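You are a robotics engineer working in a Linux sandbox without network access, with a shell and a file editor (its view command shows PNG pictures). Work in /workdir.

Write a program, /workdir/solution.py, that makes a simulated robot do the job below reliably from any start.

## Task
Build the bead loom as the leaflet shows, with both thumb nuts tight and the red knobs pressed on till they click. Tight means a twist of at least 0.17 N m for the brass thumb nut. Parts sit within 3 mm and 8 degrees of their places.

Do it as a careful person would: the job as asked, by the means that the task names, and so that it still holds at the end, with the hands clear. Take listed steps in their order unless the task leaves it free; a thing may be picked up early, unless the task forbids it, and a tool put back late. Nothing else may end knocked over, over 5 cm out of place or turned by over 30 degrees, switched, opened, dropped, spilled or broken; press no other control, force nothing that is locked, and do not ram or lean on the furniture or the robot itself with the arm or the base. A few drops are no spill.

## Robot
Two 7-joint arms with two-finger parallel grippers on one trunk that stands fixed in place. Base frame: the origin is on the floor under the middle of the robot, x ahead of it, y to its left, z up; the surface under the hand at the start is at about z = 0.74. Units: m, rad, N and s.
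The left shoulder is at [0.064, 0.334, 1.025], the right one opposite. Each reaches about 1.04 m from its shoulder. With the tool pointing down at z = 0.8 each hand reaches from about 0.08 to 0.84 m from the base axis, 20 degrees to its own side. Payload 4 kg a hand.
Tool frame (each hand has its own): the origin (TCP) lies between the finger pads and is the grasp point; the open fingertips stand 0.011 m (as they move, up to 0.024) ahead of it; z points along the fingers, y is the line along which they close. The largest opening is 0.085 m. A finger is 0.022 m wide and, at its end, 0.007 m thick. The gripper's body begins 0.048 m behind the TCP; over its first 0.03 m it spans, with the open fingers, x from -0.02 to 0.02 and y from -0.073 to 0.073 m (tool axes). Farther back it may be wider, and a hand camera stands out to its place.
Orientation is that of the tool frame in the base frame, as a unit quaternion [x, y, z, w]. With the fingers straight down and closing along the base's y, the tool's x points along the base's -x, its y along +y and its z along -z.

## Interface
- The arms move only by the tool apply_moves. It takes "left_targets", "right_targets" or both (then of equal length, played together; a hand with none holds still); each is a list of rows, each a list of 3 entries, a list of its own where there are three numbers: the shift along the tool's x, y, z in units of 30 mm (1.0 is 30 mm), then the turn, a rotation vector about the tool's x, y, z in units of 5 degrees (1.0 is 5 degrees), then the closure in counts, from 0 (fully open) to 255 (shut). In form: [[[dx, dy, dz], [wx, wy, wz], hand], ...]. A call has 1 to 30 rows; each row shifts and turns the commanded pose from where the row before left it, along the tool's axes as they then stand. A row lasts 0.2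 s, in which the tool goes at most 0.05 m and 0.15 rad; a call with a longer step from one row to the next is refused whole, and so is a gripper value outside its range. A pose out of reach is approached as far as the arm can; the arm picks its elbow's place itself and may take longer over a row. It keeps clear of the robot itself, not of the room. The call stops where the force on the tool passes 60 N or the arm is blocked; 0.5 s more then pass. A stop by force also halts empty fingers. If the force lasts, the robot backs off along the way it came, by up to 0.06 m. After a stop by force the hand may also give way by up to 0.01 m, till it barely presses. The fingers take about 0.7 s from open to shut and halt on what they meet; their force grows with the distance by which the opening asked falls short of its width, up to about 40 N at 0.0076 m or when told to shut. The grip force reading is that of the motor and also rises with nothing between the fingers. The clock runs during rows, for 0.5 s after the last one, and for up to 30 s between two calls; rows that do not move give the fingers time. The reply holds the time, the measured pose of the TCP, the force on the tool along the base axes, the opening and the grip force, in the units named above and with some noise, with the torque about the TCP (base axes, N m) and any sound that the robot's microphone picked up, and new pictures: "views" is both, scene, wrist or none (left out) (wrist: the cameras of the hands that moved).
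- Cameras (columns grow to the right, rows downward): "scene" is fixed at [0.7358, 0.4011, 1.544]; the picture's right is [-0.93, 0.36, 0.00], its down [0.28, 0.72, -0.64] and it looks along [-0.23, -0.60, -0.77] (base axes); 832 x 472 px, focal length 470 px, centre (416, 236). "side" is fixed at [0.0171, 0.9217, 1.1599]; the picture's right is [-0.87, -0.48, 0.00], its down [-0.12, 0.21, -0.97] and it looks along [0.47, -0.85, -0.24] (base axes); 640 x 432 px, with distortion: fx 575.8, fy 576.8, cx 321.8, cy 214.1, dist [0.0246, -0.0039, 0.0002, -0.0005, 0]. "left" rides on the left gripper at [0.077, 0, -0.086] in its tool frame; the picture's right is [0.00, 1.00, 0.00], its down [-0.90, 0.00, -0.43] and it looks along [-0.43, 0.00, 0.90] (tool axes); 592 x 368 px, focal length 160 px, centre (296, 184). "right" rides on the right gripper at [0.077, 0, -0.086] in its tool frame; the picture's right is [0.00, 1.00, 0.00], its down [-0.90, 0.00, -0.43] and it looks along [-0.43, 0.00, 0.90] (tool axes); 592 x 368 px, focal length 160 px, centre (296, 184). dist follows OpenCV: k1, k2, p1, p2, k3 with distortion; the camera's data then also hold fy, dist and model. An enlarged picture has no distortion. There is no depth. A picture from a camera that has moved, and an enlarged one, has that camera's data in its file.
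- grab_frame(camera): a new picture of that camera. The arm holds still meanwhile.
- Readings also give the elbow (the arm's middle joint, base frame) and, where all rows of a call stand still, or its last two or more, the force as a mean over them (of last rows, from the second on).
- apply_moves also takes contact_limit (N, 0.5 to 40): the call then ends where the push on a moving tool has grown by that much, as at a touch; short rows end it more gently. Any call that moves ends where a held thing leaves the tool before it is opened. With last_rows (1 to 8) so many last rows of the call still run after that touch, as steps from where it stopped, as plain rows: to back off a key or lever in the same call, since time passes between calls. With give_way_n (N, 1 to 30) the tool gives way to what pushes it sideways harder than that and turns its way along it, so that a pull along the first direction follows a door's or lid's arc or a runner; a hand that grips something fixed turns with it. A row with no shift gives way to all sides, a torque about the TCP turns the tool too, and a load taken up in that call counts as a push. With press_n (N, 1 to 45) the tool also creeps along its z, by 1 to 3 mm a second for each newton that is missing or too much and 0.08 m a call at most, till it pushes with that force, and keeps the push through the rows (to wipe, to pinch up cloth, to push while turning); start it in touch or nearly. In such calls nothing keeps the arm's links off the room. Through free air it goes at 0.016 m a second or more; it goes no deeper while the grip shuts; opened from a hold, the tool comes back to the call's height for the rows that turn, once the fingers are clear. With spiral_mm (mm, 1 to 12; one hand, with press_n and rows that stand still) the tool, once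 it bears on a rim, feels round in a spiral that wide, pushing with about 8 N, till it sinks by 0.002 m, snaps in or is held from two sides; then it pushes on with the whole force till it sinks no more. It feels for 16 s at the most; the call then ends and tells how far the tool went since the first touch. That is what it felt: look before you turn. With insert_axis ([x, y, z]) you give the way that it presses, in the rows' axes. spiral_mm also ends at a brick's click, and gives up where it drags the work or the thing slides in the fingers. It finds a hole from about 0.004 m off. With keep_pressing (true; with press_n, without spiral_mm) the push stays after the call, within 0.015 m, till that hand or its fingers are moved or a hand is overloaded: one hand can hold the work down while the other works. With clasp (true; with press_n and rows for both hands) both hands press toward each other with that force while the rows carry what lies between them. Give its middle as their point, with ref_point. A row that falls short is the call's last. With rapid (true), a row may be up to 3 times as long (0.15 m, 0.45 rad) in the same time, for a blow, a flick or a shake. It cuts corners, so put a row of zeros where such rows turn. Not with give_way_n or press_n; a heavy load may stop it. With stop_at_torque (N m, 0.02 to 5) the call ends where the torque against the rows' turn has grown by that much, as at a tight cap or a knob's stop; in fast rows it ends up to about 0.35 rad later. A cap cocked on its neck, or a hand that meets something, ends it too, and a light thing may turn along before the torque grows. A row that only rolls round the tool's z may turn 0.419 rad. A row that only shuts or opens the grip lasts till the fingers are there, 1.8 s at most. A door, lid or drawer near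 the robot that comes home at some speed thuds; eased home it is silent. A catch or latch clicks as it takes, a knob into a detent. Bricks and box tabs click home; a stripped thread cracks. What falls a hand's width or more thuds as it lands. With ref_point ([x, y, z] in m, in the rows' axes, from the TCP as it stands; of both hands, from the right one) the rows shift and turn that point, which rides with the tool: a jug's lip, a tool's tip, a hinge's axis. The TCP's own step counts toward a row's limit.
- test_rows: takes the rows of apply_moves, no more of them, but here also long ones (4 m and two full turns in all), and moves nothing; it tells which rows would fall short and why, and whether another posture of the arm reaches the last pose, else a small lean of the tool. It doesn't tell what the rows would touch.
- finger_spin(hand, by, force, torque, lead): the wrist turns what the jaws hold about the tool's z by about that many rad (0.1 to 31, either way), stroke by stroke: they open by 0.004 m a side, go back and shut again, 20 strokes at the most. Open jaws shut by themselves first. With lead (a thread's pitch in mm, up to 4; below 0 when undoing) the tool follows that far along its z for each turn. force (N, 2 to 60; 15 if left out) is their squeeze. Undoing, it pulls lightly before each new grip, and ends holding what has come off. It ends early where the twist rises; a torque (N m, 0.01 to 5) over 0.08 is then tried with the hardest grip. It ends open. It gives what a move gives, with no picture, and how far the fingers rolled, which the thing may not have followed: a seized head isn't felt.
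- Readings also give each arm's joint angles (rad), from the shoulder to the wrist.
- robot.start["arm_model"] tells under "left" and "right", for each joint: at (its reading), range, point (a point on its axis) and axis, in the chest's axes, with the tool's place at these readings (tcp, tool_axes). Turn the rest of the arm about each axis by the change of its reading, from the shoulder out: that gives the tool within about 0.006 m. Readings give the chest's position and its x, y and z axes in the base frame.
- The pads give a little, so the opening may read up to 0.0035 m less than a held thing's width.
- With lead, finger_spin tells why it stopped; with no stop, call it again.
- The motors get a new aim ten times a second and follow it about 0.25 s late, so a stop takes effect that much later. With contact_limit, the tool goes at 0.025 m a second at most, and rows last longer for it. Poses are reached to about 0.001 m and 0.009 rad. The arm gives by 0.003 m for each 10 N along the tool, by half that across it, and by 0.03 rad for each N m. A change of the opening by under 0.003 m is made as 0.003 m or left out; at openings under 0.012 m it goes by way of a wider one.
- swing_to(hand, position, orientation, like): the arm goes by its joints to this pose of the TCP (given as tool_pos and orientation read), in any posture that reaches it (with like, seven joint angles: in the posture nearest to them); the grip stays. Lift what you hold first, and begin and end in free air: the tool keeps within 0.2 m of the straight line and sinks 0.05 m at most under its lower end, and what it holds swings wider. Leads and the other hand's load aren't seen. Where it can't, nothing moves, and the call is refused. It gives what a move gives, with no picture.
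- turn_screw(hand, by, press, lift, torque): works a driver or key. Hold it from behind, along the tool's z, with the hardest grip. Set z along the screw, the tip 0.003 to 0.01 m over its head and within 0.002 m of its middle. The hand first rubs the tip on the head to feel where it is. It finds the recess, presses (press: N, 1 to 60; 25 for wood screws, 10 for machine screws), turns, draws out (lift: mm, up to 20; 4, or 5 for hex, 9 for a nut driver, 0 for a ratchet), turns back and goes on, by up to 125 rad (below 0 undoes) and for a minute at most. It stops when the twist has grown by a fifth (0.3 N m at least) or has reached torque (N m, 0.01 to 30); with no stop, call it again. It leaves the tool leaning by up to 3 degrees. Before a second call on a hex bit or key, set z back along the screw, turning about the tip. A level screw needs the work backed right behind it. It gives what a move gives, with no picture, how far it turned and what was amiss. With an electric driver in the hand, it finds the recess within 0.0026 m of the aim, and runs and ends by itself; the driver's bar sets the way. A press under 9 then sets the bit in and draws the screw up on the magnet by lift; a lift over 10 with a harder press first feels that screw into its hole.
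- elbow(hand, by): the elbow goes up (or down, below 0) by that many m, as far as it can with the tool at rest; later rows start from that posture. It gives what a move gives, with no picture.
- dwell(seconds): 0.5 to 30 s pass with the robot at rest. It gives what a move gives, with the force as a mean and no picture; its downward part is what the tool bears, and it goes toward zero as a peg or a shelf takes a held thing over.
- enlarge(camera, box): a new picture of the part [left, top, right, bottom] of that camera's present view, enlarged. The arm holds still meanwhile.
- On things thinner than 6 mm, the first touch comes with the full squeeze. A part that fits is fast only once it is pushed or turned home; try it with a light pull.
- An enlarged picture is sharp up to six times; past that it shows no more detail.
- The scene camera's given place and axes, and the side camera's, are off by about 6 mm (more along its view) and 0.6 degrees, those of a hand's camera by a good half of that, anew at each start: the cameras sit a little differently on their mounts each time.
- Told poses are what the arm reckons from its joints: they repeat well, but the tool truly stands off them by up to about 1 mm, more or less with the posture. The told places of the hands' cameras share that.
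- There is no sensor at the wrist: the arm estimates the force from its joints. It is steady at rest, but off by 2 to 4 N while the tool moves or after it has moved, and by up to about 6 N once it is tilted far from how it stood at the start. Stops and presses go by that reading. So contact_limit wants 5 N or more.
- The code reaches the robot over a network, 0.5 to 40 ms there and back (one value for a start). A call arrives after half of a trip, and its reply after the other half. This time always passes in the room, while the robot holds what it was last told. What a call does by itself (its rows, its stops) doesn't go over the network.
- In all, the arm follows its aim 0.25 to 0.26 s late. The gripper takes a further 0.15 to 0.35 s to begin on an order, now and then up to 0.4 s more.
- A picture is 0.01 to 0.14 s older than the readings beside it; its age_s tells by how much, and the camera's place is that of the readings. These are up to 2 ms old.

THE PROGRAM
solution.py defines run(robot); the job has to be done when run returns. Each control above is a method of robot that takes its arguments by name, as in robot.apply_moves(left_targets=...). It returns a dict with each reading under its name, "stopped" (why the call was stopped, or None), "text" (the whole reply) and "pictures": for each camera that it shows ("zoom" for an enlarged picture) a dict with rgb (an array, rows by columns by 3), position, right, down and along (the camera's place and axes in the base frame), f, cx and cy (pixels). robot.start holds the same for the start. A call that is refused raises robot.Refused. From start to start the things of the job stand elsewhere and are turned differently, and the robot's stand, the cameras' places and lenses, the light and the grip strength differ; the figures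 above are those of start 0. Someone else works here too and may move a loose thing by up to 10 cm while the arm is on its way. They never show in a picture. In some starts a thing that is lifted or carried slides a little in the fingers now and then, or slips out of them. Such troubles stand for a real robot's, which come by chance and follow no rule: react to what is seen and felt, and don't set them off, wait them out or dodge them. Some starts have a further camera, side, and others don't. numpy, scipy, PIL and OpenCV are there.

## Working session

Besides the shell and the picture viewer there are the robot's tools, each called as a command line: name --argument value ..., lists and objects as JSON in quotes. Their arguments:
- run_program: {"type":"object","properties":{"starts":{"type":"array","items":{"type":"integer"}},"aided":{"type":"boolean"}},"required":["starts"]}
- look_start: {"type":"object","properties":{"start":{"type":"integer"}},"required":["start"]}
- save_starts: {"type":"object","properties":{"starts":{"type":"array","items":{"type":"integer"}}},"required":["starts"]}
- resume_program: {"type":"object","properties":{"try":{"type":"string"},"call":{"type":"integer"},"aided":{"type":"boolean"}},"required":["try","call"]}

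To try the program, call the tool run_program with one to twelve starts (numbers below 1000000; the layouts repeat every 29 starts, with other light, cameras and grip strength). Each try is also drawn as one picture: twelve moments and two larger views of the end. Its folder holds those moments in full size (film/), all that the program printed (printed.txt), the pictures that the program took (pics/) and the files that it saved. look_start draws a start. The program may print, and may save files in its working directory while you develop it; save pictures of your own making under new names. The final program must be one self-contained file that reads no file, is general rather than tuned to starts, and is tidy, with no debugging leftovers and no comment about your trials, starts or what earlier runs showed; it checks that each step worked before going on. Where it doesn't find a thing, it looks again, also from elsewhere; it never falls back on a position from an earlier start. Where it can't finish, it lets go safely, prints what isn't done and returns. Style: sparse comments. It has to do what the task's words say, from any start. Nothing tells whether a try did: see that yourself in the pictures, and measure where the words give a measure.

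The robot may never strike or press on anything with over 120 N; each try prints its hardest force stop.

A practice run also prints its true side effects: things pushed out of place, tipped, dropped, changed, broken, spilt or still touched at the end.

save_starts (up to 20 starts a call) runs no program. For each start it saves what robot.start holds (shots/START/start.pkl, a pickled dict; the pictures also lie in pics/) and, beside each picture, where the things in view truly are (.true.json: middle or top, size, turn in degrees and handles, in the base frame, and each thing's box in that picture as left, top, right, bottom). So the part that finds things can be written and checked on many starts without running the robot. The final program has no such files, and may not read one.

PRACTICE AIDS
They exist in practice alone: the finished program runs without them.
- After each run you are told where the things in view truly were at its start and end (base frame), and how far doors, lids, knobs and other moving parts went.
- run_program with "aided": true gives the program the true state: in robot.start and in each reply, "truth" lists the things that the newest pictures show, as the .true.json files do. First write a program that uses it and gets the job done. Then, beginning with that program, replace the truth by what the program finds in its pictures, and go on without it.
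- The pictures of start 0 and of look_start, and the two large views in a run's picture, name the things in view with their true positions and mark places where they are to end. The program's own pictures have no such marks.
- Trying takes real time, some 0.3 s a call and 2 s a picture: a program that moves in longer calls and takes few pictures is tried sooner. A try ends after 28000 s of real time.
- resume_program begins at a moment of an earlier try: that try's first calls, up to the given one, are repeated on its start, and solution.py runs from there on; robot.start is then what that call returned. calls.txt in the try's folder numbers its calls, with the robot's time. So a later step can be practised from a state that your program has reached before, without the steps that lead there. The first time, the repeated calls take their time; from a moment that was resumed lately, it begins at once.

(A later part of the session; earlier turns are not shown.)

```bash
cd /workdir && cat src/a_head.py src/b_shot.py src/c_survey.py
```

```text
"""Builds the bead loom: spacers, combs, rollers, plain side, nuts, discs, knobs."""
import collections
import itertools

import cv2
import numpy as np
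from scipy import ndimage
from scipy.spatial import cKDTree
from scipy.spatial.transform import Rotation

MM = 0.001
TABLE = 0.74
UP = np.array([0.0, 0.0, 1.0])


class Trouble(Exception):
    """A step did not work out."""


# ---------------------------------------------------------------- geometry

def frame(p=(0, 0, 0), R=None):
    T = np.eye(4)
    T[:3, 3] = p
    if R is not None:
        T[:3, :3] = R
    return T


def turn(vector):
    return Rotation.from_rotvec(vector).as_matrix()


def turn_of(R):
    return Rotation.from_matrix(R).as_rotvec()


def flat(x, y, z, yaw=0.0):
    return frame((x, y, z), turn(UP * yaw))


def yaw_of(T):
    return np.arctan2(T[1, 0], T[0, 0])


def tilt_of(T):
    return np.arccos(np.clip(T[2, 2], -1, 1))


def carry(T, P):
    return np.asarray(P) @ T[:3, :3].T + T[:3, 3]


def shifted(T, by):
    return frame(T[:3, 3] + by, T[:3, :3])


def nudged(T, step):
    return T @ frame(step[:3], turn(step[3:]))


def swung(R, axis):
    """The attitude R, turned the shortest way till its z lies along axis."""
    across = np.cross(R[:, 2], unit(axis))
    return turn(unit(across) * np.arcsin(min(norm(across), 1))) @ R


def wrap(angle):
    return (angle + np.pi) % (2 * np.pi) - np.pi


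def unit(v):
    return v / (np.linalg.norm(v, axis=-1, keepdims=True) + 1e-12)


inv = np.linalg.inv
norm = np.linalg.norm


def fingertip(width):
    """How far the fingertips stand ahead of the TCP at this opening."""
    return np.sqrt(0.057 ** 2 - (width / 2 - 0.0058) ** 2) - 0.033


def hand_blocks(width):
    """The hand as tapered blocks in the tool frame, eight corners each."""
    tip, h = fingertip(width), width / 2

    def block(x, near, far):
        return np.array([(a, b, z) for y0, y1, z in (near, far) for a in x for b in (y0, y1)])

    finger = [block((-0.011, 0.011), (h, h + 0.008, tip), (h, h + 0.015, tip - 0.012)),
              block((-0.011, 0.011), (h, h + 0.015, tip - 0.012), (h, h + 0.015, tip - 0.038)),
              block((-0.014, 0.014), (h + 0.006, h + 0.016, tip - 0.032), (h, h + 0.031, tip - 0.043)),
              block((-0.019, 0.019), (h, h + 0.031, tip - 0.041), (0.005, 0.064 + 0.1 * width, -0.09))]
    return finger + [b * (1, -1, 1) for b in finger] + [
        block((-0.017, 0.017), (-0.02, 0.02, -0.046), (-0.045, 0.045, -0.075)),
        block((-0.04, 0.04), (-0.04, 0.04, -0.092), (-0.048, 0.048, -0.26)),
        block((-0.062, -0.033), (-0.017, 0.017, -0.078), (-0.017, 0.017, -0.12)),
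        block((0.06, 0.097), (-0.016, 0.016, -0.079), (-0.016, 0.016, -0.115)),
        block((0.03, 0.078), (-0.047, 0.047, -0.133), (-0.047, 0.047, -0.16))]


# ---------------------------------------------------------------- pictures

class Shot:
    """A hand camera's picture. The arm's mount correction applies to it at all times."""

    def __init__(self, picture, arm):
        self.rgb = np.asarray(picture["rgb"], np.float32)
        self.f = picture["f"]
        self.centre = np.array([picture["cx"], picture["cy"]]) - 0.5
        axes = np.array([picture[k] for k in ("right", "down", "along")]).T
        self.told = frame(picture["position"], Rotation.from_matrix(axes).as_matrix())
        self.arm, self.tool, self.width = arm, arm.pose, arm.width
        self.size = np.array(self.rgb.shape[1::-1])
        self.smooth = cv2.GaussianBlur(self.rgb, (0, 0), 0.8)
        self.clear = self.past_fingers(1.0 * MM if arm.calibrated else 6 * MM)

    @property
    def pose(self):
        return self.told @ self.arm.mount

    @property
    def eye(self):
        return self.pose[:3, 3]

    def pixels(self, P):
        return P[..., :2] / np.maximum(P[..., 2:], 0.01) * self.f + self.centre

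    def project(self, P):
        return self.pixels(carry(inv(self.pose), P))

    def on_level(self, uv, z):
        uv = (np.asarray(uv, float) - self.centre) / self.f
        ray = np.concatenate([uv, np.ones_like(uv[..., :1])], -1) @ self.pose[:3, :3].T
        return self.eye + ray * ((z - self.eye[2]) / ray[..., 2])[..., None]

    def level_map(self, z):
        """Homography from (x, y) on the level z to pixels."""
        K = np.array([[self.f, 0, self.centre[0]], [0, self.f, self.centre[1]], [0, 0, 1]])
        return K @ inv(self.pose)[:3] @ np.array([[1, 0, 0], [0, 1, 0], [0, 0, z], [0, 0, 1]])

    def cover(self, corners):
        """1 where the picture shows the block with these corners, else 0."""
        hull = cv2.convexHull(self.project(corners).astype(np.int32))
        return cv2.fillConvexPoly(np.zeros(self.rgb.shape[:2], np.uint8), hull, 1)

    def past_fingers(self, margin):
        blocks = [block + margin * np.sign(block - block.mean(0)) for block in hand_blocks(self.width)[:9]]
        return 1 - np.max([self.cover(carry(self.tool, block)) for block in blocks], 0)

    def past_load(self):
        load = self.arm.load
        if load:
            self.clear &= 1 - self.cover(load.corners(self.tool @ load.in_hand))
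        return self

    def shows(self, uv, border=3):
        inside = ((uv > border) & (uv < self.size - 1 - border)).all(-1)
        at = np.clip(np.rint(uv), 0, self.size - 1).astype(int)
        return inside & (self.clear[at[..., 1], at[..., 0]] > 0)

    def colours(self, uv):
        at = [uv[..., 1], uv[..., 0]]
        return np.stack([ndimage.map_coordinates(self.smooth[..., k], at, order=1, mode="nearest")
                         for k in range(3)], -1)


def ramp(v, zero, one):
    return np.clip((v - zero) / (one - zero), 0, 1)


def likeness(rgb, white, material):
    """0 to 1: how much a colour looks like the material, given the table's colour."""
    c = np.log((rgb + 4) / (white + 4))
    warm, yellow, light = c[..., 0] - c[..., 1], c[..., 1] - c[..., 2], c[..., 0]
    tint = np.hypot(warm, yellow)
    if material == "table":
        return ramp(tint, 0.13, 0.07) * ramp(light, -0.6, -0.35)
    if material == "black":
        return ramp(tint, 0.22, 0.12) * ramp(light, -0.35, -0.65)
    if material == "steel":
        return ramp(tint, 0.2, 0.1)
    if material == "red":
        return ramp(warm - yellow, 0.15, 0.4)
    brass = ramp(yellow - warm, 0.2, 0.36)
    if material == "brass":
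        return np.maximum(brass, ramp(light + 0.5 * yellow, 0.05, 0.15) * ramp(warm, 0.06, 0.03))
    wood = ramp(yellow, 0.08, 0.18) * ramp(warm - yellow, 0.15, 0.03) * ramp(warm, -0.02, 0.04) * (1 - brass)
    if material == "wood":
        return wood
    dark = ramp(warm - 0.2 * light, 0.22, 0.3)
    return wood * (dark if material == "oak" else 1 - dark)


# ---------------------------------------------------------------- the table from above

CELL = 2.5 * MM
CORNER = np.array([0.15, -0.9])
GRID = (380, 520)
GRID_MAP = np.array([[0, CELL, CORNER[0]], [CELL, 0, CORNER[1]], [0, 0, 1]])
GRID_XY = CORNER + CELL * np.stack(np.indices(GRID), -1)


def cell(P):
    ij = np.clip(np.rint((np.asarray(P)[..., :2] - CORNER) / CELL), 0, np.array(GRID) - 1).astype(int)
    return ij[..., 0], ij[..., 1]


def box_distance(xy, centre, yaw, length, width):
    local = (xy - centre[:2]) @ turn(UP * yaw)[:2, :2]
    out = np.abs(local) - (length / 2, width / 2)
    return norm(np.maximum(out, 0), axis=-1) + np.minimum(out.max(-1), 0)


def table_colour(shot):
    spots = np.concatenate([GRID_XY[70:240:4, 60:420:4], np.full((43, 90, 1), TABLE)], -1)
    uv = shot.project(spots.reshape(-1, 3))
    uv = uv[shot.shows(uv)]
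    return np.median(shot.colours(uv), 0) if len(uv) > 200 else shot.arm.white


def backdrop(shot, white):
    """The table's colour as it varies over the picture."""
    weight = (likeness(shot.smooth, white, "table") * shot.clear)[..., None]
    mean = cv2.blur(np.dstack([shot.smooth * weight, weight]), (int(0.3 * shot.f),) * 2)
    return (mean[..., :3] + 0.02 * white) / (mean[..., 3:] + 0.02)


def peaks(score, least, apart):
    score, found = score.copy(), []
    while score.max() > least and len(found) < 8:
        at = np.unravel_index(score.argmax(), score.shape)
        found.append((float(score[at]), at))
        score[norm(GRID_XY - GRID_XY[at], axis=-1) < apart] = -9
    return found


class Survey:
    """Pictures of the table, merged on a grid."""

    def __init__(self, shots, white=None):
        self.shots = shots
        self.whites = [table_colour(s) if white is None else white for s in shots]
        self.kept = {}

    def layers(self, material):
        """For each picture: how much each pixel looks like the material, and whether it counts."""
        if material not in self.kept:
            self.kept[material] = [
                np.dstack([likeness(s.smooth, backdrop(s, white), material) * s.clear, s.clear]).astype(np.float32)
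                for s, white in zip(self.shots, self.whites)]
        return self.kept[material]

    def mark_strays(self, things):
        """Adds the material "stray": whatever is neither the table nor one of these things."""
        self.kept["stray"] = []
        for shot, table in zip(self.shots, self.layers("table")):
            usual, clear = table[..., 0].copy(), shot.clear
            tone = np.log((shot.smooth[..., 0] + 4) / (shot.smooth[..., 2] + 4))
            for thing in things:
                cover = shot.cover(thing.corners()) > 0
                if thing.body.slabs and cover.any():
                    usual[cover] = ramp(np.abs(tone[cover] - np.median(tone[cover])), 0.16, 0.06)
                else:
                    clear = clear * ~cover
            self.kept["stray"].append(np.dstack([(1 - usual) * clear, clear]).astype(np.float32))

    def mosaic(self, material, height):
        total = np.zeros(GRID + (2,))
        for shot, layer in zip(self.shots, self.layers(material)):
            seen = cv2.warpPerspective(layer, shot.level_map(TABLE + height) @ GRID_MAP, GRID[::-1],
                                       flags=cv2.INTER_LINEAR | cv2.WARP_INVERSE_MAP)
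            drop = shot.eye[2] - TABLE - height
            away = GRID_XY - shot.eye[:2]
            ahead = away @ shot.pose[:2, 2] - drop * shot.pose[2, 2] > 0.02
            total += seen * (ahead / (1 + (away ** 2).sum(-1) / drop ** 2) ** 3)[..., None]
        return (total[..., 0] / (total[..., 1] + 0.002)).astype(np.float32)

    @staticmethod
    def match(inside, around, distance):
        core, rim = distance < -1 * MM, (distance > 6 * MM) & (distance < 12 * MM)
        return (cv2.filter2D(inside, -1, (core / core.sum()).astype(np.float32))
                * cv2.filter2D(around, -1, (rim / rim.sum()).astype(np.float32)))

    def rounds(self, material, radius, height, floor=0.0, bare=1.0):
        """Round things: (score, pose), best first. bare is the weight given to bare table about them."""
        patch = CELL * (np.stack(np.indices((31, 31)), -1) - 15)
        inside = self.mosaic(material, floor + 0.7 * height)
        around = (1 - bare + bare * self.mosaic("table", 0.5 * height)) * (1 - inside)
        score = self.match(inside, around, norm(patch, axis=-1) - radius)
        return [(s, flat(*GRID_XY[at], TABLE + floor)) for s, at in peaks(score, 0.15, 0.02)]

    def bars(self, material, length, width, height, least=0.35):
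        """Oblong things: (score, pose), best first."""
        inside = self.mosaic(material, height)
        half = int((length / 2 + 0.02) / CELL)
        patch = CELL * (np.stack(np.indices((2 * half + 1,) * 2), -1) - half)
        yaws = np.arange(0, np.pi, 0.009 / length)
        scores = np.array([self.match(inside, 1 - inside, box_distance(patch, np.zeros(2), yaw, length, width))
                           for yaw in yaws])
        return [(s, flat(*GRID_XY[at], TABLE, yaws[scores[:, at[0], at[1]].argmax()]))
                for s, at in peaks(scores.max(0), least, 0.3 * length)]

    def refine(self, thing, screens=(), askew=False):
        """(merit, pose): the thing's rough pose made exact, and how well the nearest pictures bear it out."""
        shots = sorted(self.shots, key=lambda shot: norm(shot.eye - thing.middle))[:4]
        pose, about = thing.pose, thing.level_frame()
        if thing.length > 0.05:
            lifts, dips = (np.arange(-8, 13, 4), span(27, 9) / thing.length) if askew else ((0,), (0,))
            stages = [sweep(y=span(8, 1), z=lifts, pitch=dips, yaw=span(10, 2) / thing.length), sweep(span(30, 1))]
        elif thing.height > 0.05 and askew:
            about, stages = pose, [sweep(z=(0, 3, 6), roll=span(300, 20), pitch=span(300, 20))]
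        else:
            stages = [sweep(span(8, 1), span(8, 1), (0, 3, 6) if askew else (0,))]
        if askew and thing.body.slabs:
            stages.append(sweep(y=span(4, 1), z=span(6, 2), roll=span(360, 40)))
        for steps in stages:
            pose = search(thing.body, pose, shots, steps, screens, about)
        spread, reaches = (ASKEW, (5, 3, 2)) if askew else ((5, 5, 0.5, 0.3, 0.3, 30), (3, 2))
        pose, _, traces = fit(thing.body, pose, shots, spread, screens, about, reaches)
        if not traces:
            return 0.0, pose
        colour = np.concatenate([t.fitting(t.shot.colours(t.uv - 2.5 * t.normal)) for t in traces]).mean()
        return firmness(pose, traces) * min(1, sum(t.in_view for t in traces) / 2.4) * min(1, 0.4 + colour), pose

    def heights(self):
        """Height of whatever stands on the table, by matching each picture with its neighbours."""
        top = min(s.eye[2] for s in self.shots)
        levels = top - 1 / np.linspace(1 / (top - TABLE + 0.02), 1 / (top - TABLE - 0.22), 80)
        grey = [np.log(s.smooth.mean(2) + 30) for s in self.shots]
        detail = [g - cv2.GaussianBlur(g, (0, 0), 3) for g in grey]
        clear = [cv2.erode(s.clear, np.ones((13, 13), np.uint8)) for s in self.shots]
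        detail = [d * c for d, c in zip(detail, clear)]
        clouds = []
        for i, shot in enumerate(self.shots):
            power = cv2.blur(detail[i] ** 2, (9, 9))
            on_table = shot.on_level(np.stack(np.indices(power.shape)[::-1], -1), TABLE)[..., 0] > 0.3
            at = np.nonzero((power > 0.012 ** 2) & (np.abs(detail[i]) > 0.015) & on_table)
            agree = []
            for z in levels:
                both = []
                for j in range(max(0, i - 2), min(len(self.shots), i + 3)):
                    if j != i:
                        other = cv2.warpPerspective(
                            detail[j], self.shots[j].level_map(z) @ inv(shot.level_map(z)), tuple(shot.size),
                            flags=cv2.INTER_LINEAR | cv2.WARP_INVERSE_MAP)
                        both.append(2 * cv2.blur(other * detail[i], (9, 9))[at]
                                    / (power[at] + cv2.blur(other ** 2, (9, 9))[at]))
                agree.append(np.sort(both, 0)[-2:].mean(0))
            agree = np.array(agree)
            best = agree.argmax(0)
            rival = np.where(np.abs(np.arange(len(levels))[:, None] - best) > 5, agree, -1).max(0)
            sure = (agree.max(0) > 0.72) & (agree.max(0) > rival + 0.1)
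            clouds.append(shot.on_level(np.stack(at[::-1], -1)[sure], levels[best[sure]]))
        heights = np.zeros(GRID, np.float32)
        trees = [cKDTree(cloud) for cloud in clouds]
        for cloud in clouds:
            cloud = cloud[cloud[:, 2] > TABLE + 0.008]
            support = sum(np.minimum(t.query_ball_point(cloud, 0.008, return_length=True), 3) for t in trees)
            cloud = cloud[support >= 8]
            np.maximum.at(heights, cell(cloud), cloud[:, 2] - TABLE)
        return heights
```

```bash
cd /workdir && cat src/e_arm.py src/f_parts.py
```

```text
# ---------------------------------------------------------------- arms

OPEN = 0.0852


class Slipped(Trouble):
    """What the hand held has left it."""


def attitude(heading, lean=0.0, roll=0.0):
    """Fingers down with the camera toward heading; lean swings the fingers to the camera's side."""
    return turn(UP * heading) @ turn((roll, -lean, 0)) @ np.diag([1.0, -1, -1])


def tilt_and_heading(R):
    tilt = unit(np.cross(-UP, R[:3, 2])) * np.arccos(np.clip(-R[2, 2], -1, 1))
    return tilt, yaw_of(turn(-tilt) @ R[:3, :3])


class Arm:
    def __init__(self, robot, side):
        self.robot, self.side = robot, side
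        model = robot.start["arm_model"][side]
        joints = np.array(model["point"]) + robot.start["chest position"]
        self.shoulder = np.append(joints[0, :2], joints[1, 2])
        self.upper, self.fore = norm(joints[3] - joints[1]), norm(joints[5] - joints[3])
        self.reach, self.most_twist = self.upper + self.fore - 0.016, 2.4
        self.hand_length = norm(np.subtract(model["tcp"], model["point"][5]))
        self.roll_sign = np.sign(model["axis"][6][2])
        self.mount, self.calibrated = np.eye(4), False
        self.closure, self.load, self.clicks = 0, None, 0
        self.read(robot.start)
        self.aim = self.pose
        first = Shot(robot.start["pictures"][side], self)
        self.lens = first.f, first.centre, first.size
        self.camera = inv(self.pose) @ first.told
        self.white = np.full(3, 190.0)
        self.white = table_colour(first)

    def read(self, reply):
        def own(name):
            return reply[f"{self.side}_{name}"]

        self.pose = frame(own("tool_pos"), Rotation.from_quat(own("orientation")).as_matrix())
        self.force, self.torque = np.array(own("wrist_force")), np.array(own("ft_torque"))
        self.width, self.joints = own("grip_width"), own("joint angles")
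        self.stopped, self.text = reply["stopped"], reply["text"]

    @property
    def at(self):
        return self.pose[:3, 3]

    def bearing(self, p):
        return np.arctan2(p[1] - self.shoulder[1], p[0] - self.shoulder[0])

    def to_wrist(self, T):
        return T[:3, 3] - self.hand_length * T[:3, 2] - self.shoulder

    def stretch(self, T):
        return norm(self.to_wrist(T))

    def bend(self, T):
        """The angle between forearm and hand when the elbow is up."""
        out, far = unit(self.to_wrist(T)), self.stretch(T)
        dip = np.arccos((far ** 2 + self.fore ** 2 - self.upper ** 2) / (2 * far * self.fore))
        return np.arccos((np.cos(dip) * out - np.sin(dip) * unit(UP - out[2] * out)) @ T[:3, 2])

    def twist(self, T):
        return abs(wrap(tilt_and_heading(T)[1] - self.bearing(T[:3, 3])))

    def reaches(self, T):
        return 0.25 < self.stretch(T) < self.reach and self.bend(T) < 1.95 and self.twist(T) < self.most_twist

    def eased(self, T):
        """The pose, tipped as far as it takes to bring it into reach."""
        axis = unit(np.cross(T[:3, 3] - self.shoulder, UP))
        for angle in np.arange(0, 1, 0.01):
            tipped = frame(T[:3, 3], turn(axis * angle) @ T[:3, :3])
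            if self.stretch(tipped) < self.reach + 0.003:
                break
        return tipped

    def line(self, start, goal, step=0.04):
        """Poses along a straight way; the wrist turns the way round that its joint allows."""
        (tilt0, head0), (tilt1, head1) = tilt_and_heading(start), tilt_and_heading(goal)
        p0, p1 = start[:3, 3], goal[:3, 3]
        near = self.bearing(p0) + (self.roll_sign * self.joints[6] if self.twist(start) > 2.5 else 0)
        head0, head1 = near + wrap(head0 - near), self.bearing(p1) + wrap(head1 - self.bearing(p1))
        count = int(max(norm(p1 - p0) / step, np.hypot(head1 - head0, norm(tilt1 - tilt0)) / 0.135)) + 1
        return [self.eased(frame(p0 + t * (p1 - p0),
                                 turn(tilt0 + t * (tilt1 - tilt0)) @ attitude(head0 + t * (head1 - head0))))
                for t in np.arange(1, count + 1) / count]

    def send(self, rows, **options):
        self.read(self.robot.apply_moves(**{f"{self.side}_targets": rows}, **options))
        self.clicks += any(line.startswith("heard") and ("snap" in line or "click" in line)
                           for line in self.text.splitlines())
        if "out of reach" in self.text:
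            self.aim, self.reach, self.most_twist = self.pose, self.reach - 0.003, self.most_twist - 0.05
            raise Trouble("the arm fell short of a pose")
        if "the measured one" in self.text:
            self.aim = self.pose
        elif self.stopped or "press_n" in options:
            self.recall(0)
        if self.load and self.width < self.load.width - 0.005:
            raise Slipped(f"the {self.load.name} slipped out of the fingers")

    def recall(self, slack=1.1 * MM):
        """Corrects the record of the commanded pose where it has drifted from the measured one."""
        off = inv(self.aim) @ self.pose
        self.aim = frame((self.pose if norm(off[:3, 3]) > slack else self.aim)[:3, 3],
                         (self.pose if norm(turn_of(off[:3, :3])) > 0.013 else self.aim)[:3, :3])

    def row(self, step):
        return [(step[:3] / 0.03).tolist(), (np.degrees(step[3:]) / 5).tolist(), self.closure]

    def follow(self, way, rest=0, **options):
        """Sends the poses as rows. False if something stopped the hand."""
        rows, aims, aim = [], [], self.aim
        for goal in way:
            gap = inv(aim) @ goal
            for left in range(int(max(norm(gap[:3, 3]) / 0.047, norm(turn_of(gap[:3, :3])) / 0.145)) + 1, 0, -1):
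                gap = inv(aim) @ goal
                step = np.concatenate([(gap[:3, 3] / left).round(4), (turn_of(gap[:3, :3]) / left).round(3)])
                rows.append(self.row(step))
                aim = nudged(aim, step)
                aims.append(aim)
        rows += [self.row(np.zeros(6))] * rest
        aims += [aim] * rest
        for i in range(0, len(rows), 30):
            self.aim = aims[i:i + 30][-1]
            self.send(rows[i:i + 30], **options)
            if self.stopped:
                return False
        return True

    def go(self, goal, step=0.04, rest=0, **options):
        return self.follow(self.line(self.aim, goal, step), rest, **options)

    def lift(self, by, step=0.02, rest=0, **options):
        return self.go(shifted(self.aim, UP * by), step, rest, **options)

    def spin(self, angle, pace, rest=0, **options):
        """Rolls the tool about its z, clockwise when it points down."""
        count = int(abs(angle) / pace) + 1
        step = np.array([0, 0, 0, 0, 0, round(angle / count, 3)])
        self.aim = nudged(self.aim, count * step)
        self.send([self.row(step)] * count + [self.row(0 * step)] * rest, **options)

    def press(self, newtons, most, until=lambda: False):
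        """Pushes straight down with that force, if it meets something within most."""
        idle, start = self.force[2], self.at[2]
        for _ in range(25):
            missing = newtons - (self.force[2] - idle)
            if missing < 1 or until():
                return True
            if start - self.at[2] > most or not self.lift(-np.clip(missing / 3000, MM, 0.004), 1.2 * MM, rest=1):
                break
        return False

    def raise_elbow(self):
        if abs(self.joints[2]) > 1:
            self.read(self.robot.elbow(hand=self.side, by=0.4))
            self.recall()

    def unwind(self):
        """Brings an arm that reaches over backwards into its usual posture."""
        ahead = self.roll_sign * self.bearing(self.at)
        if abs(self.joints[0] - ahead) > 1.5:
            self.read(self.robot.swing_to(
                hand=self.side, position=self.at.tolist(), like=[ahead, abs(self.joints[1]), 0, *self.joints[3:]],
                orientation=Rotation.from_matrix(self.pose[:3, :3]).as_quat().tolist()))
            self.aim = self.pose

    def unload(self):
        self.follow([frame(self.at, self.aim[:3, :3])], 1)

    def jaws(self, width):
        self.closure = int(np.clip(round(255 * (1 - width / OPEN)), 0, 255))
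        self.follow([], 2)

    def settle(self, goal, points, within=0.3 * MM):
        """Brings points that ride with the tool to where goal puts them. The aim moves in coarse steps,
        so a few aims are tried and the best is kept."""
        tried, aim = [], goal
        self.recall()
        for attempt in range(9):
            self.go(aim, 0.02, rest=1)
            miss = carry(goal, points) - carry(self.pose, points)
            worst = norm(miss[:, :2], axis=1).max()
            if worst < within * (1 + 0.1 * attempt):
                return
            tried.append((worst, self.aim))
            dither = 0.1 * MM * attempt * np.array([np.cos(2.4 * attempt), np.sin(2.4 * attempt), 0])
            swing = turn_of(goal[:3, :3] @ self.pose[:3, :3].T)
            aim = frame(aim[:3, 3] + 0.8 * miss.mean(0) * (1, 1, 0) + dither,
                        turn(0.6 * swing * (np.abs(swing) > 0.006)) @ aim[:3, :3])
        self.go(min(tried, key=lambda t: t[0])[1], rest=1)

    def trace_pads(self):
        self.jaws(OPEN)
        shots = [self.look(carry(self.pose, face), 0.004) for face in Pads.FACES]
        for shot in shots:
            shot.clear[:] = 1
        pose = search(Pads(), self.pose, shots, sweep(span(3, 0.3), span(3, 0.3), span(3, 0.4)))
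        pose, share, traces = fit(Pads(), pose, shots, (2, 2, 2, 10, 10, 10))
        return [trace.weeded(pose) for trace in traces if share > 0.85]

    def glance(self):
        return Shot(self.robot.grab_frame(camera=self.side)["pictures"][self.side], self)

    def look(self, points, margin=0.012):
        """An enlarged picture round the points."""
        f, centre, size = self.lens
        P = carry(inv(self.pose @ self.camera @ self.mount), np.reshape(points, (-1, 3)))
        scale = f / np.maximum(P[:, 2:], 0.03)
        low, high = (centre + ((P[:, :2] - margin) * scale).min(0), centre + ((P[:, :2] + margin) * scale).max(0))
        low, high = np.clip(low, 0, size), np.clip(high, 0, size)
        half = size / 2 * np.clip(((high - low) / size).max(), 1 / 6, 0.9)
        middle = np.clip((low + high) / 2, half, size - half)
        box = np.concatenate([middle - half, middle + half]).round(1).tolist()
        return Shot(self.robot.enlarge(camera=self.side, box=box)["pictures"]["zoom"], self)


# ---------------------------------------------------------------- the kit

BOLT, COMB, ROLLER = (38, -12), (74, 14), (109, -5)
ENDS = (-1, 1)
SLAB = [(260, 56, 0, 12, "wood")]
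PIN_HOLES = [(end * x, y, 4.25, 12, "wood") for end in ENDS for x, y in (COMB, ROLLER)]
BOLT_HOLES = [(end * BOLT[0], BOLT[1], 3.4, 12, "wood") for end in ENDS]
BOLTS = Body([(end * BOLT[0], BOLT[1], 2.9, 12, 120.7, "steel") for end in ENDS])
BODIES = {
    "bolted": Body(slabs=SLAB, holes=PIN_HOLES),
    "plain": Body(slabs=SLAB, holes=PIN_HOLES + BOLT_HOLES),
    "rack": Body(slabs=[(170, 46, 0, 20, "wood")]),
    "spacer": Body([(0, 0, 9, 0.7, 79.3, "wood")], holes=[(0, 0, 3.65, 79.3, "wood")]),
    "comb": Body([(0, 0, 4, 1.7, 11, "wood"), (0, 0, 6.3, 11.5, 89.5, "wood"), (0, 0, 7, 15, 86, "steel"),
                  (0, 0, 4, 90, 99.3, "wood")]),
    "roller": Body([(0, 0, 4, 1.7, 11, "wood"), (0, 0, 12, 12, 89, "wood"), (0, 0, 4, 90, 123.5, "wood")]),
    "nut": Body([(0, 0, 12.3, 0.7, 10.3, "brass")]),
    "disc": Body([(0, 0, 15.7, 0.5, 8.5, "black")]),
    "knob": Body([(0, 0, 12.7, 1, 17.3, "red")]),
}
NAMES = {"bolted": "bolted side", "plain": "plain side", "nut": "thumb nut", "disc": "ratchet disc"}
# Width between the fingers, height, and how far above its foot the fingertips take it.
SIZES = {kind: np.array(size) * MM for kind, size in {
    "bolted": (56, 12, 1.5), "rack": (46, 20, 2), "plain": (56, 12, 1.5), "spacer": (18, 80, 55),
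    "comb": (14, 101, 65), "roller": (24, 125, 65), "nut": (25, 11, 2), "disc": (32, 9, 1.5),
    "knob": (26, 20, 4)}.items()}
# Where on the bolted side a part belongs; its foot's height where it first meets its place and when home;
# and how far above home it may come to rest before it is screwed or pressed on.
SEATS = {"spacer": (BOLT, 122, 12, 4), "comb": (COMB, 12, 1, 4), "roller": (ROLLER, 12, 1, 4),
         "plain": ((0, 0), 126, 92, 2), "nut": (BOLT, 122, 104, 10), "disc": (ROLLER, 126, 104, 2),
         "knob": (ROLLER, 126, 115, 5)}
# What a part has to meet, about the middle of its place.
MOUTHS = {"spacer": Body([(0, 0, 2.9, 100, 120.7, "steel")]), "comb": Body(holes=[(0, 0, 4.25, 12, "wood")]),
          "plain": Body([(end * ROLLER[0], ROLLER[1], r, z0, z1, "wood") for end in ENDS
                         for r, z0, z1 in ((12, 13, 90), (4, 91, 124.5))]),
          "disc": Body([(0, 0, 4, 104, 124.5, "wood")], holes=[(0, 0, 2.4, 126, "wood")]),
          "knob": Body([(0, 0, 4, 113, 124.5, "wood")], holes=[(0, 0, 2.4, 126, "wood")])}
MOUTHS.update(roller=MOUTHS["comb"], nut=Body([(0, 0, 2.9, 104, 120.7, "steel")]))
RACK_PLACES = {"spacer": (0.058, 0, 0.02), "comb": (0, 0, 0.009), "roller": (-0.058, 0, 0.009)}
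REVERSIBLE = ("spacer", "comb", "nut", "disc")
COLOURS = {"nut": "brass", "disc": "black", "knob": "red"}
STEPS = [(kind, end) for kind in SEATS for end in (ENDS if kind != "plain" else (0,))]


def seat(kind, end):
    (x, y), _, home, _ = SEATS[kind]
    return frame(np.array([end * x, y, home]) * MM)


def on_side(heading):
    return turn(UP * heading) @ turn((0, np.pi / 2, 0))


def resting(kind, point, R):
    """A part of this kind that rests on the point in the attitude R."""
    width, height, _ = SIZES[kind]
    middle = point + UP * (height * abs(R[2, 2]) + width * norm(R[:2, 2])) / 2
    return Thing(kind, frame(middle - R[:, 2] * height / 2, R))


def filled(corners, pitch):
    """Points that fill the block with these eight corners."""
    corners = corners.reshape(2, 2, 2, 3)
    mixes = [np.linspace((1, 0), (0, 1), 2 + int(norm(np.diff(corners, axis=k), axis=-1).max() / pitch))
             for k in range(3)]
    return np.einsum("ai,bj,ck,ijkd->abcd", *mixes, corners).reshape(-1, 3)


class Thing:
    def __init__(self, kind, pose, rack=None):
        self.kind, self.pose, self.rack = kind, pose, rack
        self.name, self.body = NAMES.get(kind, kind), BODIES[kind]
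        self.width, self.height, self.grip = SIZES[kind]
        self.seat = self.in_hand = None
        self.lost = self.done = False

    @property
    def middle(self):
        return carry(self.pose, UP * self.height / 2)

    @property
    def underside(self):
        return self.corners()[:, 2].min()

    @property
    def upright(self):
        return self.pose[2, 2] > 0.7

    @property
    def lying(self):
        return abs(self.pose[2, 2]) <= 0.7

    @property
    def length(self):
        """Its extent along the x of its level frame."""
        return self.body.slabs[0][0] if self.body.slabs else self.height if self.lying else self.width

    def level_frame(self):
        return flat(*self.middle, np.arctan2(self.pose[1, 2], self.pose[0, 2]) if self.lying else yaw_of(self.pose))

    def reversed(self):
        return Thing(self.kind, self.pose @ frame(UP * self.height, turn((np.pi, 0, 0))))

    def corners(self, pose=None):
        length = self.body.slabs[0][0] if self.body.slabs else self.width
        box = itertools.product((-length / 2, length / 2), (-self.width / 2, self.width / 2), (0, self.height))
        return carry(self.pose if pose is None else pose, list(box))

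    def footprint(self, xy=GRID_XY):
        """The distance from the thing, seen from above."""
        if self.body.slabs or self.lying:
            return box_distance(xy, self.middle, yaw_of(self.level_frame()), self.length, self.width)
        return norm(xy - self.middle[:2], axis=-1) - self.width / 2

    def stamp(self, heights):
        def raise_to(mask, z):
            heights[mask] = np.maximum(heights[mask], z - TABLE)

        if self.body.slabs or self.lying:
            raise_to(self.footprint() < CELL / 2, self.corners()[:, 2].max())
        extra = {"bolted": BOLTS.cylinders, "rack": [(0.058, 0, 0.003, 0.02, 0.036, "")]}.get(self.kind, [])
        for x, y, r, z0, z1, _ in [] if self.lying else self.body.cylinders + extra:
            slant = np.sin(tilt_of(self.pose))
            for z in np.linspace(z0, z1, 2 + int(slant * (z1 - z0) / r)):
                p = carry(self.pose, (x, y, z))
                raise_to(norm(GRID_XY - p[:2], axis=-1) < r + CELL / 2, p[2] + r * slant + MM)


def hand_points(width):
    return np.concatenate([filled(block, 0.005 if block[0, 2] > -0.05 else 0.012) for block in hand_blocks(width)])


class Relief:
    """Tells how much room the hand has beside what stands on the table."""
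    GAPS = (0.0025, 0.005, 0.01, 0.015, 0.025)

    def __init__(self, heights):
        self.grown = [cv2.dilate(heights, cv2.getStructuringElement(
            cv2.MORPH_ELLIPSE, (2 * round(gap / CELL) + 1,) * 2)) for gap in self.GAPS]

    def room(self, P):
        at, room = cell(P), 0.0
        for gap, heights in zip(self.GAPS, self.grown):
            below = heights[at]
            if ((below > 0) & (P[:, 2] - TABLE < below + gap / 2)).any():
                break
            room = gap
        return room
```

```bash
cd /workdir && cat src/g_bench.py
```

```text
# ---------------------------------------------------------------- what is where

HEADINGS = np.radians(np.arange(0, 360, 5))
OVER_ALL = TABLE + 0.155


class Lost(Trouble):
    """A thing is not where it was last seen."""

    def __init__(self, thing):
        super().__init__(f"the {thing.name} is not where it was")
        self.thing = thing


class Bench:
    def __init__(self, robot):
        self.robot = robot
        self.left, self.right = Arm(robot, "left"), Arm(robot, "right")
        self.things, self.loom, self.busy = [], Thing("bolted", frame()), self.left
        self.scenery, self.bare = np.zeros(GRID, np.float32), np.zeros(GRID, bool)

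    @property
    def level(self):
        """The table's height as the right arm reckons it."""
        return self.loom.pose[2, 3]

    def loose(self, kind):
        return [t for t in self.things if t.kind == kind and t.seat is None]

    def seated(self, kind, end):
        return next((t for t in self.things
                     if t.kind == kind and t.seat is not None and np.sign(t.seat[0, 3]) == end), None)

    def top_side(self):
        return self.seated("plain", 0) or self.loom

    def in_place(self, but=None):
        """The things that are known to rest where they were last seen."""
        loom_lost = self.top_side().lost
        return [t for t in self.things if t is not but and t.in_hand is None
                and not (t.lost or (t.rack and t.rack.lost) or (loom_lost and t.seat is not None))]

    def riders(self, thing):
        """All that moves with the thing, itself included."""
        on_loom = [t for t in self.things if t is self.loom or t.seat is not None]
        return on_loom if thing in on_loom else [t for t in self.things if thing in (t, t.rack)]

    def note(self, thing, pose):
        if self.loom in self.riders(thing):
            pose = flat(*pose[:2, 3], thing.pose[2, 3], yaw_of(pose))
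        move = pose @ inv(thing.pose)
        for rider in self.riders(thing):
            rider.pose = move @ rider.pose

    def heights(self, but=None, trim=0):
        heights = ndimage.grey_erosion(self.scenery, 2 * trim + 1)
        for thing in self.in_place(but):
            thing.stamp(heights)
        return heights

    def relief(self, floor, but=None, trim=0):
        """Of all that rises over that level."""
        heights = self.heights(but, trim)
        return Relief(heights * (heights > floor - TABLE + 0.003))

    def screens(self, thing, pose=None):
        """What may stand between the right camera and the thing, were it at that pose."""
        load, move = self.right.load, np.eye(4) if pose is None else pose @ inv(thing.pose)
        poses = {t: t.pose for t in self.in_place() + [self.loom]} | {t: move @ t.pose for t in self.riders(thing)}
        if load:
            poses[load] = self.right.pose @ load.in_hand
        return [(t.body, at) for t, at in poses.items() if t is not thing] + [(BOLTS, poses[self.loom])]

    def travel(self, arm, goal):
        """Moves to a pose over the work, high enough to pass over everything."""
        if self.busy is not arm:
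            self.park(self.busy)
            self.busy = arm
        arm.raise_elbow()
        points = hand_points(arm.width)
        if arm.load:
            points = np.concatenate([points, filled(arm.load.corners(arm.load.in_hand), 0.012)])
        relief, start = Relief(self.heights()), arm.aim
        floor = OVER_ALL - 0.01 if norm((goal - start)[:2, 3]) > 0.05 else TABLE + 0.015
        for height in min(start[2, 3], goal[2, 3]) + np.arange(0, 0.4, 0.015):
            a, b = (shifted(T, UP * max(0, height - T[2, 3])) for T in (start, goal))
            stages = (carry(T, points) for T in arm.line(a, b, 0.02))
            if height > TABLE + 0.3 or all(P[:, 2].min() > floor and relief.room(P) >= 0.015 for P in stages):
                break
        if not arm.follow(arm.line(start, a) + arm.line(a, b) + arm.line(b, goal), rest=2):
            raise Trouble(f"the arm was stopped on its way: {arm.stopped}")
        arm.recall()

    def park(self, arm):
        p = np.array([0.41, 1.65 * arm.shoulder[1], TABLE + 0.34])
        arm.lift(max(0, TABLE + 0.3 - arm.at[2]), 0.04)
        arm.go(frame(p, attitude(arm.bearing(p))), rest=1)
        arm.unwind()

    def scan(self, shift=0.0):
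        """Wide pictures of the whole table."""
        arm, shots = self.right, []
        for i, y in enumerate(np.linspace(-0.72, 0.09, 14) + shift):
            side = y - arm.shoulder[1]
            x = (0.47, 0.57)[i % 2] - 0.25 * max(0, abs(side) - 0.25) + shift
            view = frame((x, y, TABLE + (0.36 if arm.load else 0.29)), attitude(np.pi / 2 + 0.6 * min(0, side)))
            if not shots:
                self.travel(arm, shifted(arm.aim, UP * max(0, view[2, 3] - arm.at[2])))
            arm.go(view, rest=1)
            shots.append(arm.glance().past_load())
        return Survey(shots)

    def look_around(self, spot, reach):
        """Enlarged pictures of what lies within reach of a spot, from four sides."""
        arm, shots = self.right, []
        heading, away = arm.bearing(spot), norm((spot - arm.shoulder)[:2])
        over = frame((*spot[:2], TABLE + (0.36 if arm.load else 0.29)), attitude(heading))
        over = over @ frame((np.clip(away - 0.05, 0.37, arm.reach - 0.04) - away, 0, 0))
        if not arm.load:
            arm.closure = 0
        for x, y in ((-0.11, -0.12), (0.04, -0.07), (0.04, 0.07), (-0.11, 0.12)):
            self.travel(arm, over @ frame((x, y, 0)))
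            shots.append(arm.look(spot, reach).past_load())
        return Survey(shots, arm.white)

    def hover_across(self, pose, height, back):
        views = [frame((*pose[:2, 3], TABLE + height), attitude(yaw_of(pose) + end * np.pi / 2)) @ frame((-back, 0, 0))
                 for end in ENDS]
        self.travel(self.right, min(views, key=self.right.twist))

    def read_side(self, pose):
        """Looks at a loom side closely and tells which one it is and how it lies."""
        arm = self.right
        self.hover_across(pose, 0.24, 0.04)
        shots = [arm.look(Thing("plain", pose).corners(), 0.02)]
        blank = Body(slabs=SLAB)
        pose = search(blank, pose, shots, sweep(span(12, 1.5), span(12, 1.5), span(12, 6), yaw=span(45, 15)))
        pose, share, _ = fit(blank, pose, shots, (5, 5, 8, 1, 1, 30))

        def darkness(at, holes):
            spots = carry(at, np.array([(x, y, z) for x, y, _, z, _ in holes]) * MM)
            return ramp(shots[0].colours(shots[0].project(spots))[:, 0] / arm.white[0], 0.7, 0.5)

        pose = max((pose, pose @ flat(0, 0, 0, np.pi)), key=lambda at: darkness(at, PIN_HOLES).sum())
        if share < 0.5 or darkness(pose, PIN_HOLES).sum() < 1.5:
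            return None
        drilled = fit(Body(holes=BOLT_HOLES), pose, shots, (0.5,) * 6, reaches=(3, 2))[1] > 0.75
        plain = drilled and darkness(pose, BOLT_HOLES).min() > 0.3
        return Thing("plain" if plain else "bolted", flat(*pose[:2, 3], TABLE, yaw_of(pose)))

    def calibrate(self, side):
        arm, traces = self.right, []
        middle, screens = side.pose[:3, 3], [(BOLTS, side.pose)]
        for swing, lean, x, y, z in ((1.6, 0, 0.04, 0.04, 0.21), (0.8, 0.35, -0.06, 0, 0.2), (0, 0, 0, -0.06, 0.19),
                                     (-0.8, -0.2, -0.02, 0.03, 0.22), (-1.6, 0, -0.05, 0, 0.19)):
            heading = arm.bearing(middle) + swing
            back = (0.03 + 0.2 * lean) * attitude(heading)[:, 0]
            self.travel(arm, frame(middle + (x, y, z) - back, attitude(heading, lean)))
            shots = [arm.look(carry(side.pose, [(end * x, y, 0.012) for x in (0.04, 0.13) for y in (-0.028, 0.028)]))
                     for end in ENDS]
            pose = search(side.body, side.pose, shots,
                          sweep(span(15, 1.5), span(15, 1.5), span(15, 3), yaw=span(20, 20)), screens)
            pose = search(side.body, pose, shots,
                          sweep(span(1.5, 0.5), span(1.5, 0.5), span(3, 1), yaw=span(14, 7)), screens)
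            pose, share, found = fit(side.body, pose, shots, (2, 2, 2, 2, 2, 10), screens, reaches=(8, 4, 2))
            if share < 0.5:
                raise Lost(side)
            traces += [trace.weeded(pose) for trace in found]
        side.pose, error = fit_mount(arm, side.pose, traces)
        if error > 2.5:
            arm.mount = np.eye(4)
            raise Trouble("the views of the bolted side disagree")
        side.pose, _ = fit_mount(arm, side.pose, traces, arm.trace_pads())
        arm.calibrated = True

    def take_stock(self, shift):
        arm, survey = self.right, self.scan(shift)
        arm.white = np.median(survey.whites, 0)
        self.things, self.scenery, sides = [], survey.heights(), {}
        for _, pose in survey.bars("pine", 0.26, 0.056, 0.012)[:4]:
            side = self.read_side(pose) if len(sides) < 2 else None
            if side:
                sides.setdefault(side.kind, side)
        self.things += sides.values()
        if "bolted" in sides:
            self.loom = sides["bolted"]
            self.calibrate(self.loom)
        for pose in self.racks(survey)[:2]:
            rack = Thing("rack", pose)
            self.things += [rack] + [Thing(kind, pose @ frame(p), rack) for kind, p in RACK_PLACES.items()]
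        for kind, count in (("bolted", 1), ("plain", 1), ("rack", 2)):
            if len(self.loose(kind)) < count:
                raise Trouble(f"a {NAMES.get(kind, kind)} was not found")
        for kind, colour in COLOURS.items():
            found = [(score, *survey.refine(Thing(kind, pose)))
                     for score, pose in survey.rounds(colour, SIZES[kind][0] / 2, SIZES[kind][1])]
            for score, merit, pose in sorted(found + 2 * [(0, 0, self.loom.pose)], key=lambda f: -f[0] * f[1])[:2]:
                self.things.append(Thing(kind, flat(*pose[:2, 3], TABLE)))
                self.things[-1].lost = score * merit < 0.3
        for thing in set(self.things) - {self.loom}:
            thing.pose = shifted(thing.pose, UP * (self.level - TABLE))
        self.set_scenery(survey.heights())
        among = np.zeros(GRID, np.uint8)
        corners = np.concatenate([t.corners() for t in self.in_place()])
        cv2.fillConvexPoly(among, cv2.convexHull(np.stack(cell(corners)[::-1], 1).astype(np.int32)), 1)
        self.bare = among > 0

    def set_scenery(self, heights):
        """Keeps the heights of all that is not part of the kit. Leaflets go on rising behind their mapped part."""
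        heights = ndimage.grey_closing(heights, 9)
        for thing in self.in_place():
            heights[thing.footprint() < 0.025] = 0
        self.scenery = np.where(heights < 0.025, ndimage.grey_opening(heights, 4), heights)
        tall = cv2.dilate((self.scenery > 0.17).astype(np.uint8), np.ones((30, 1), np.uint8), anchor=(0, 29))
        self.scenery[tall > 0] = 0.27

    @staticmethod
    def racks(survey):
        oak = survey.mosaic("oak", 0.07)
        return [max((pose, pose @ flat(0, 0, 0, np.pi)), key=lambda at: oak[cell(carry(at, RACK_PLACES["spacer"]))])
                for _, pose in survey.bars("oak", 0.17, 0.046, 0.02)]

    def inspect(self, thing, reach, least=0.45):
        """Measures a loose thing from where the right hand is."""
        shots, screens = [self.right.look(thing.corners(), reach * MM + 0.005)], self.screens(thing)
        yaws = span(4 * reach, 10) if thing.body.slabs or thing.lying else (0,)
        steps, about = sweep(span(reach, 0.7), span(reach, 0.7), yaw=yaws), thing.level_frame()
        pose = search(thing.body, thing.pose, shots, steps, screens, about)
        pose, share, traces = fit(thing.body, pose, shots, ON_TABLE, screens, about)
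        if share < least or (thing.length > 0.05 and firmness(pose, traces) < 0.22):
            raise Lost(thing)
        self.note(thing, pose)


# ---------------------------------------------------------------- finding what has strayed

class Seeker(Bench):
    def support(self, point):
        """The point let down onto the table or board under it."""
        tops = [t.corners()[:, 2].max() for t in self.in_place() if t.body.slabs and t.footprint(point[:2]) < 0]
        return np.append(point[:2], max([self.level] + [z for z in tops if z < point[2] + 0.025]))

    def guesses(self, survey, thing):
        """For each place where the thing may be, the ways in which it may rest there."""
        kind, groups = thing.kind, []
        if thing.body.slabs:
            free = thing in self.loose("plain")
            for lift in (0, 0.092, 0.126) if free else (thing.pose[2, 3] - TABLE,):
                for _, pose in survey.bars("oak" if kind == "rack" else "pine", thing.length, thing.width,
                                           lift + thing.height, 0.25)[:3]:
                    ways = [Thing(kind, pose @ flat(0, 0, lift, yaw)) for yaw in (0, np.pi)]
                    groups.append(ways if free else [max(ways, key=lambda way: way.pose[:, 0] @ thing.pose[:, 0])])
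        elif kind in COLOURS:
            ways = [np.eye(3), turn((np.pi, 0, 0))] + [on_side(heading) for heading in np.arange(0, np.pi, 0.26)]
            for floor in (0, 0.104):
                spots = [self.support(pose[:3, 3])
                         for _, pose in survey.rounds(COLOURS[kind], thing.width / 2, thing.height, floor, 0.4)]
                groups += [[resting(kind, p, R) for R in ways] for p in spots if p[2] > TABLE + floor - 0.01]
        else:
            survey.mark_strays(self.in_place(thing))
            groups += [[resting(kind, self.support(pose[:3, 3]), on_side(yaw_of(pose) + yaw))
                        for yaw in (0, np.pi)[:1 if kind in REVERSIBLE else 2]]
                       for _, pose in survey.bars("stray", 0.08, thing.width, 0.014, 0.15)[:5]]
            groups += [[Thing(kind, rack.pose @ frame(RACK_PLACES[kind]))] for rack in self.loose("rack")]
            if kind == "spacer":
                groups += [[Thing(kind, frame(self.support(pose[:3, 3])))]
                           for _, pose in survey.rounds("oak", thing.width / 2, thing.height, bare=0)[:3]]
        if not thing.body.slabs:
            groups += [[Thing(kind, self.loom.pose @ seat(kind, end) @ frame(UP * lift * MM))
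                        for lift in range(0, SEATS[kind][3], 2)] for end in ENDS]
        alike = [t.middle for t in self.in_place(thing) if t.width == thing.width]
        tall = cv2.dilate(self.scenery, np.ones((5, 5), np.uint8)) > 0.03
        return [group for group in groups if not tall[cell(group[0].middle)]
                and all(norm(middle - group[0].middle) > 0.6 * thing.width for middle in alike)]

    def best_way(self, survey, thing, ways):
        """(merit, way) of the way of resting that suits the pictures best."""
        def best(starts, askew):
            return max((survey.refine(way, self.screens(thing, way.pose), askew) for way in starts), key=lambda f: f[0])

        merit, pose = best(ways, False)
        if merit < 0.62 and len(self.riders(thing)) == 1:
            better, askew = best([Thing(thing.kind, pose)] if thing.kind in COLOURS else ways, True)
            if better > merit + 0.15:
                merit, pose = better - 0.08, askew
        return merit, Thing(thing.kind, pose)

    def right_way_round(self, survey, found, screens):
        """Tells a knob's ends apart by its bore. Of equal ends, the one away from the robot is taken as the foot."""
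        footward = found.middle - self.right.shoulder if found.lying else -UP
        if found.kind in REVERSIBLE and found.pose[:3, 2] @ footward > 0:
            return found.reversed()
        if found.kind != "knob":
            return found
        ways = [found, Thing("knob", survey.refine(found.reversed(), screens)[1])]

        def facing(view):
            way, shot = view
            foot = way.pose[:3, 3]
            hidden = any(body.hides(carry(inv(at), shot.eye), carry(inv(at), [foot]))[0] for body, at in screens)
            return unit(foot - shot.eye) @ way.pose[:3, 2] - (hidden or not shot.shows(shot.project(foot)))

        way, shot = max(itertools.product(ways, survey.shots), key=facing)
        red = shot.colours(shot.project(carry(way.pose, sweep((-6, 0, 6), (-6, 0, 6))[:, :3])))[:, 0]
        return way if red[4] < 0.65 * np.median(red) else ways[way is ways[0]]

    def leads(self, survey, thing):
        """The two most promising guesses, each with its best way first. Far ones count less."""
        leads = []
        for ways in self.guesses(survey, thing):
            merit, way = self.best_way(survey, thing, ways)
            if merit > 0.2:
                leads.append((merit / (0.3 + max(0.1, norm((way.middle - thing.middle)[:2]))), [way] + ways))
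        return [ways for _, ways in sorted(leads, key=lambda lead: -lead[0])[:2]]

    def identify(self, survey, thing):
        for ways in self.leads(survey, thing):
            close = self.look_around(ways[0].middle, max(0.11, thing.length / 2 + 0.02))
            merit, found = self.best_way(close, thing, ways)
            if merit > (0.45 if thing.kind in COLOURS else 0.36):
                self.note(thing, self.right_way_round(close, found, self.screens(thing)).pose)
                return True
        return False

    def find(self, thing, shift=0.0):
        """Looks for a thing round its last place, then all over the table."""
        thing.lost = True
        if not thing.body.slabs:
            thing.seat, thing.rack, thing.done = None, None, False
        spot = np.append(thing.middle[:2] + shift, TABLE)
        if not (self.identify(self.look_around(spot, 0.17), thing) or self.identify(self.scan(shift), thing)):
            raise Trouble(f"the {thing.name} was not found")
        thing.lost = False
        self.scenery[thing.footprint() < 0.008] = 0
        if thing.kind in RACK_PLACES and thing.upright:
            thing.rack = next((rack for rack in self.loose("rack") if rack.footprint(thing.pose[:2, 3]) < 0), None)
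        for kind, end in STEPS:
            off = inv(self.loom.pose @ seat(kind, end)) @ thing.pose
            square = tilt_of(off) < 0.1 and (end or abs(yaw_of(off)) < 0.02)
            if kind == thing.kind and square and norm(off[:2, 3]) < 2.5 * MM and off[2, 3] < (SEATS[kind][3] + 1) * MM:
                thing.seat = seat(kind, end)

    def find_lost(self, kind, shift):
        """Boards first, since they carry the rest; then the parts of this kind."""
        for thing in sorted(self.things, key=lambda t: not t.body.slabs):
            if thing.lost and (thing.body.slabs or thing.kind == kind):
                self.find(thing, shift)
```

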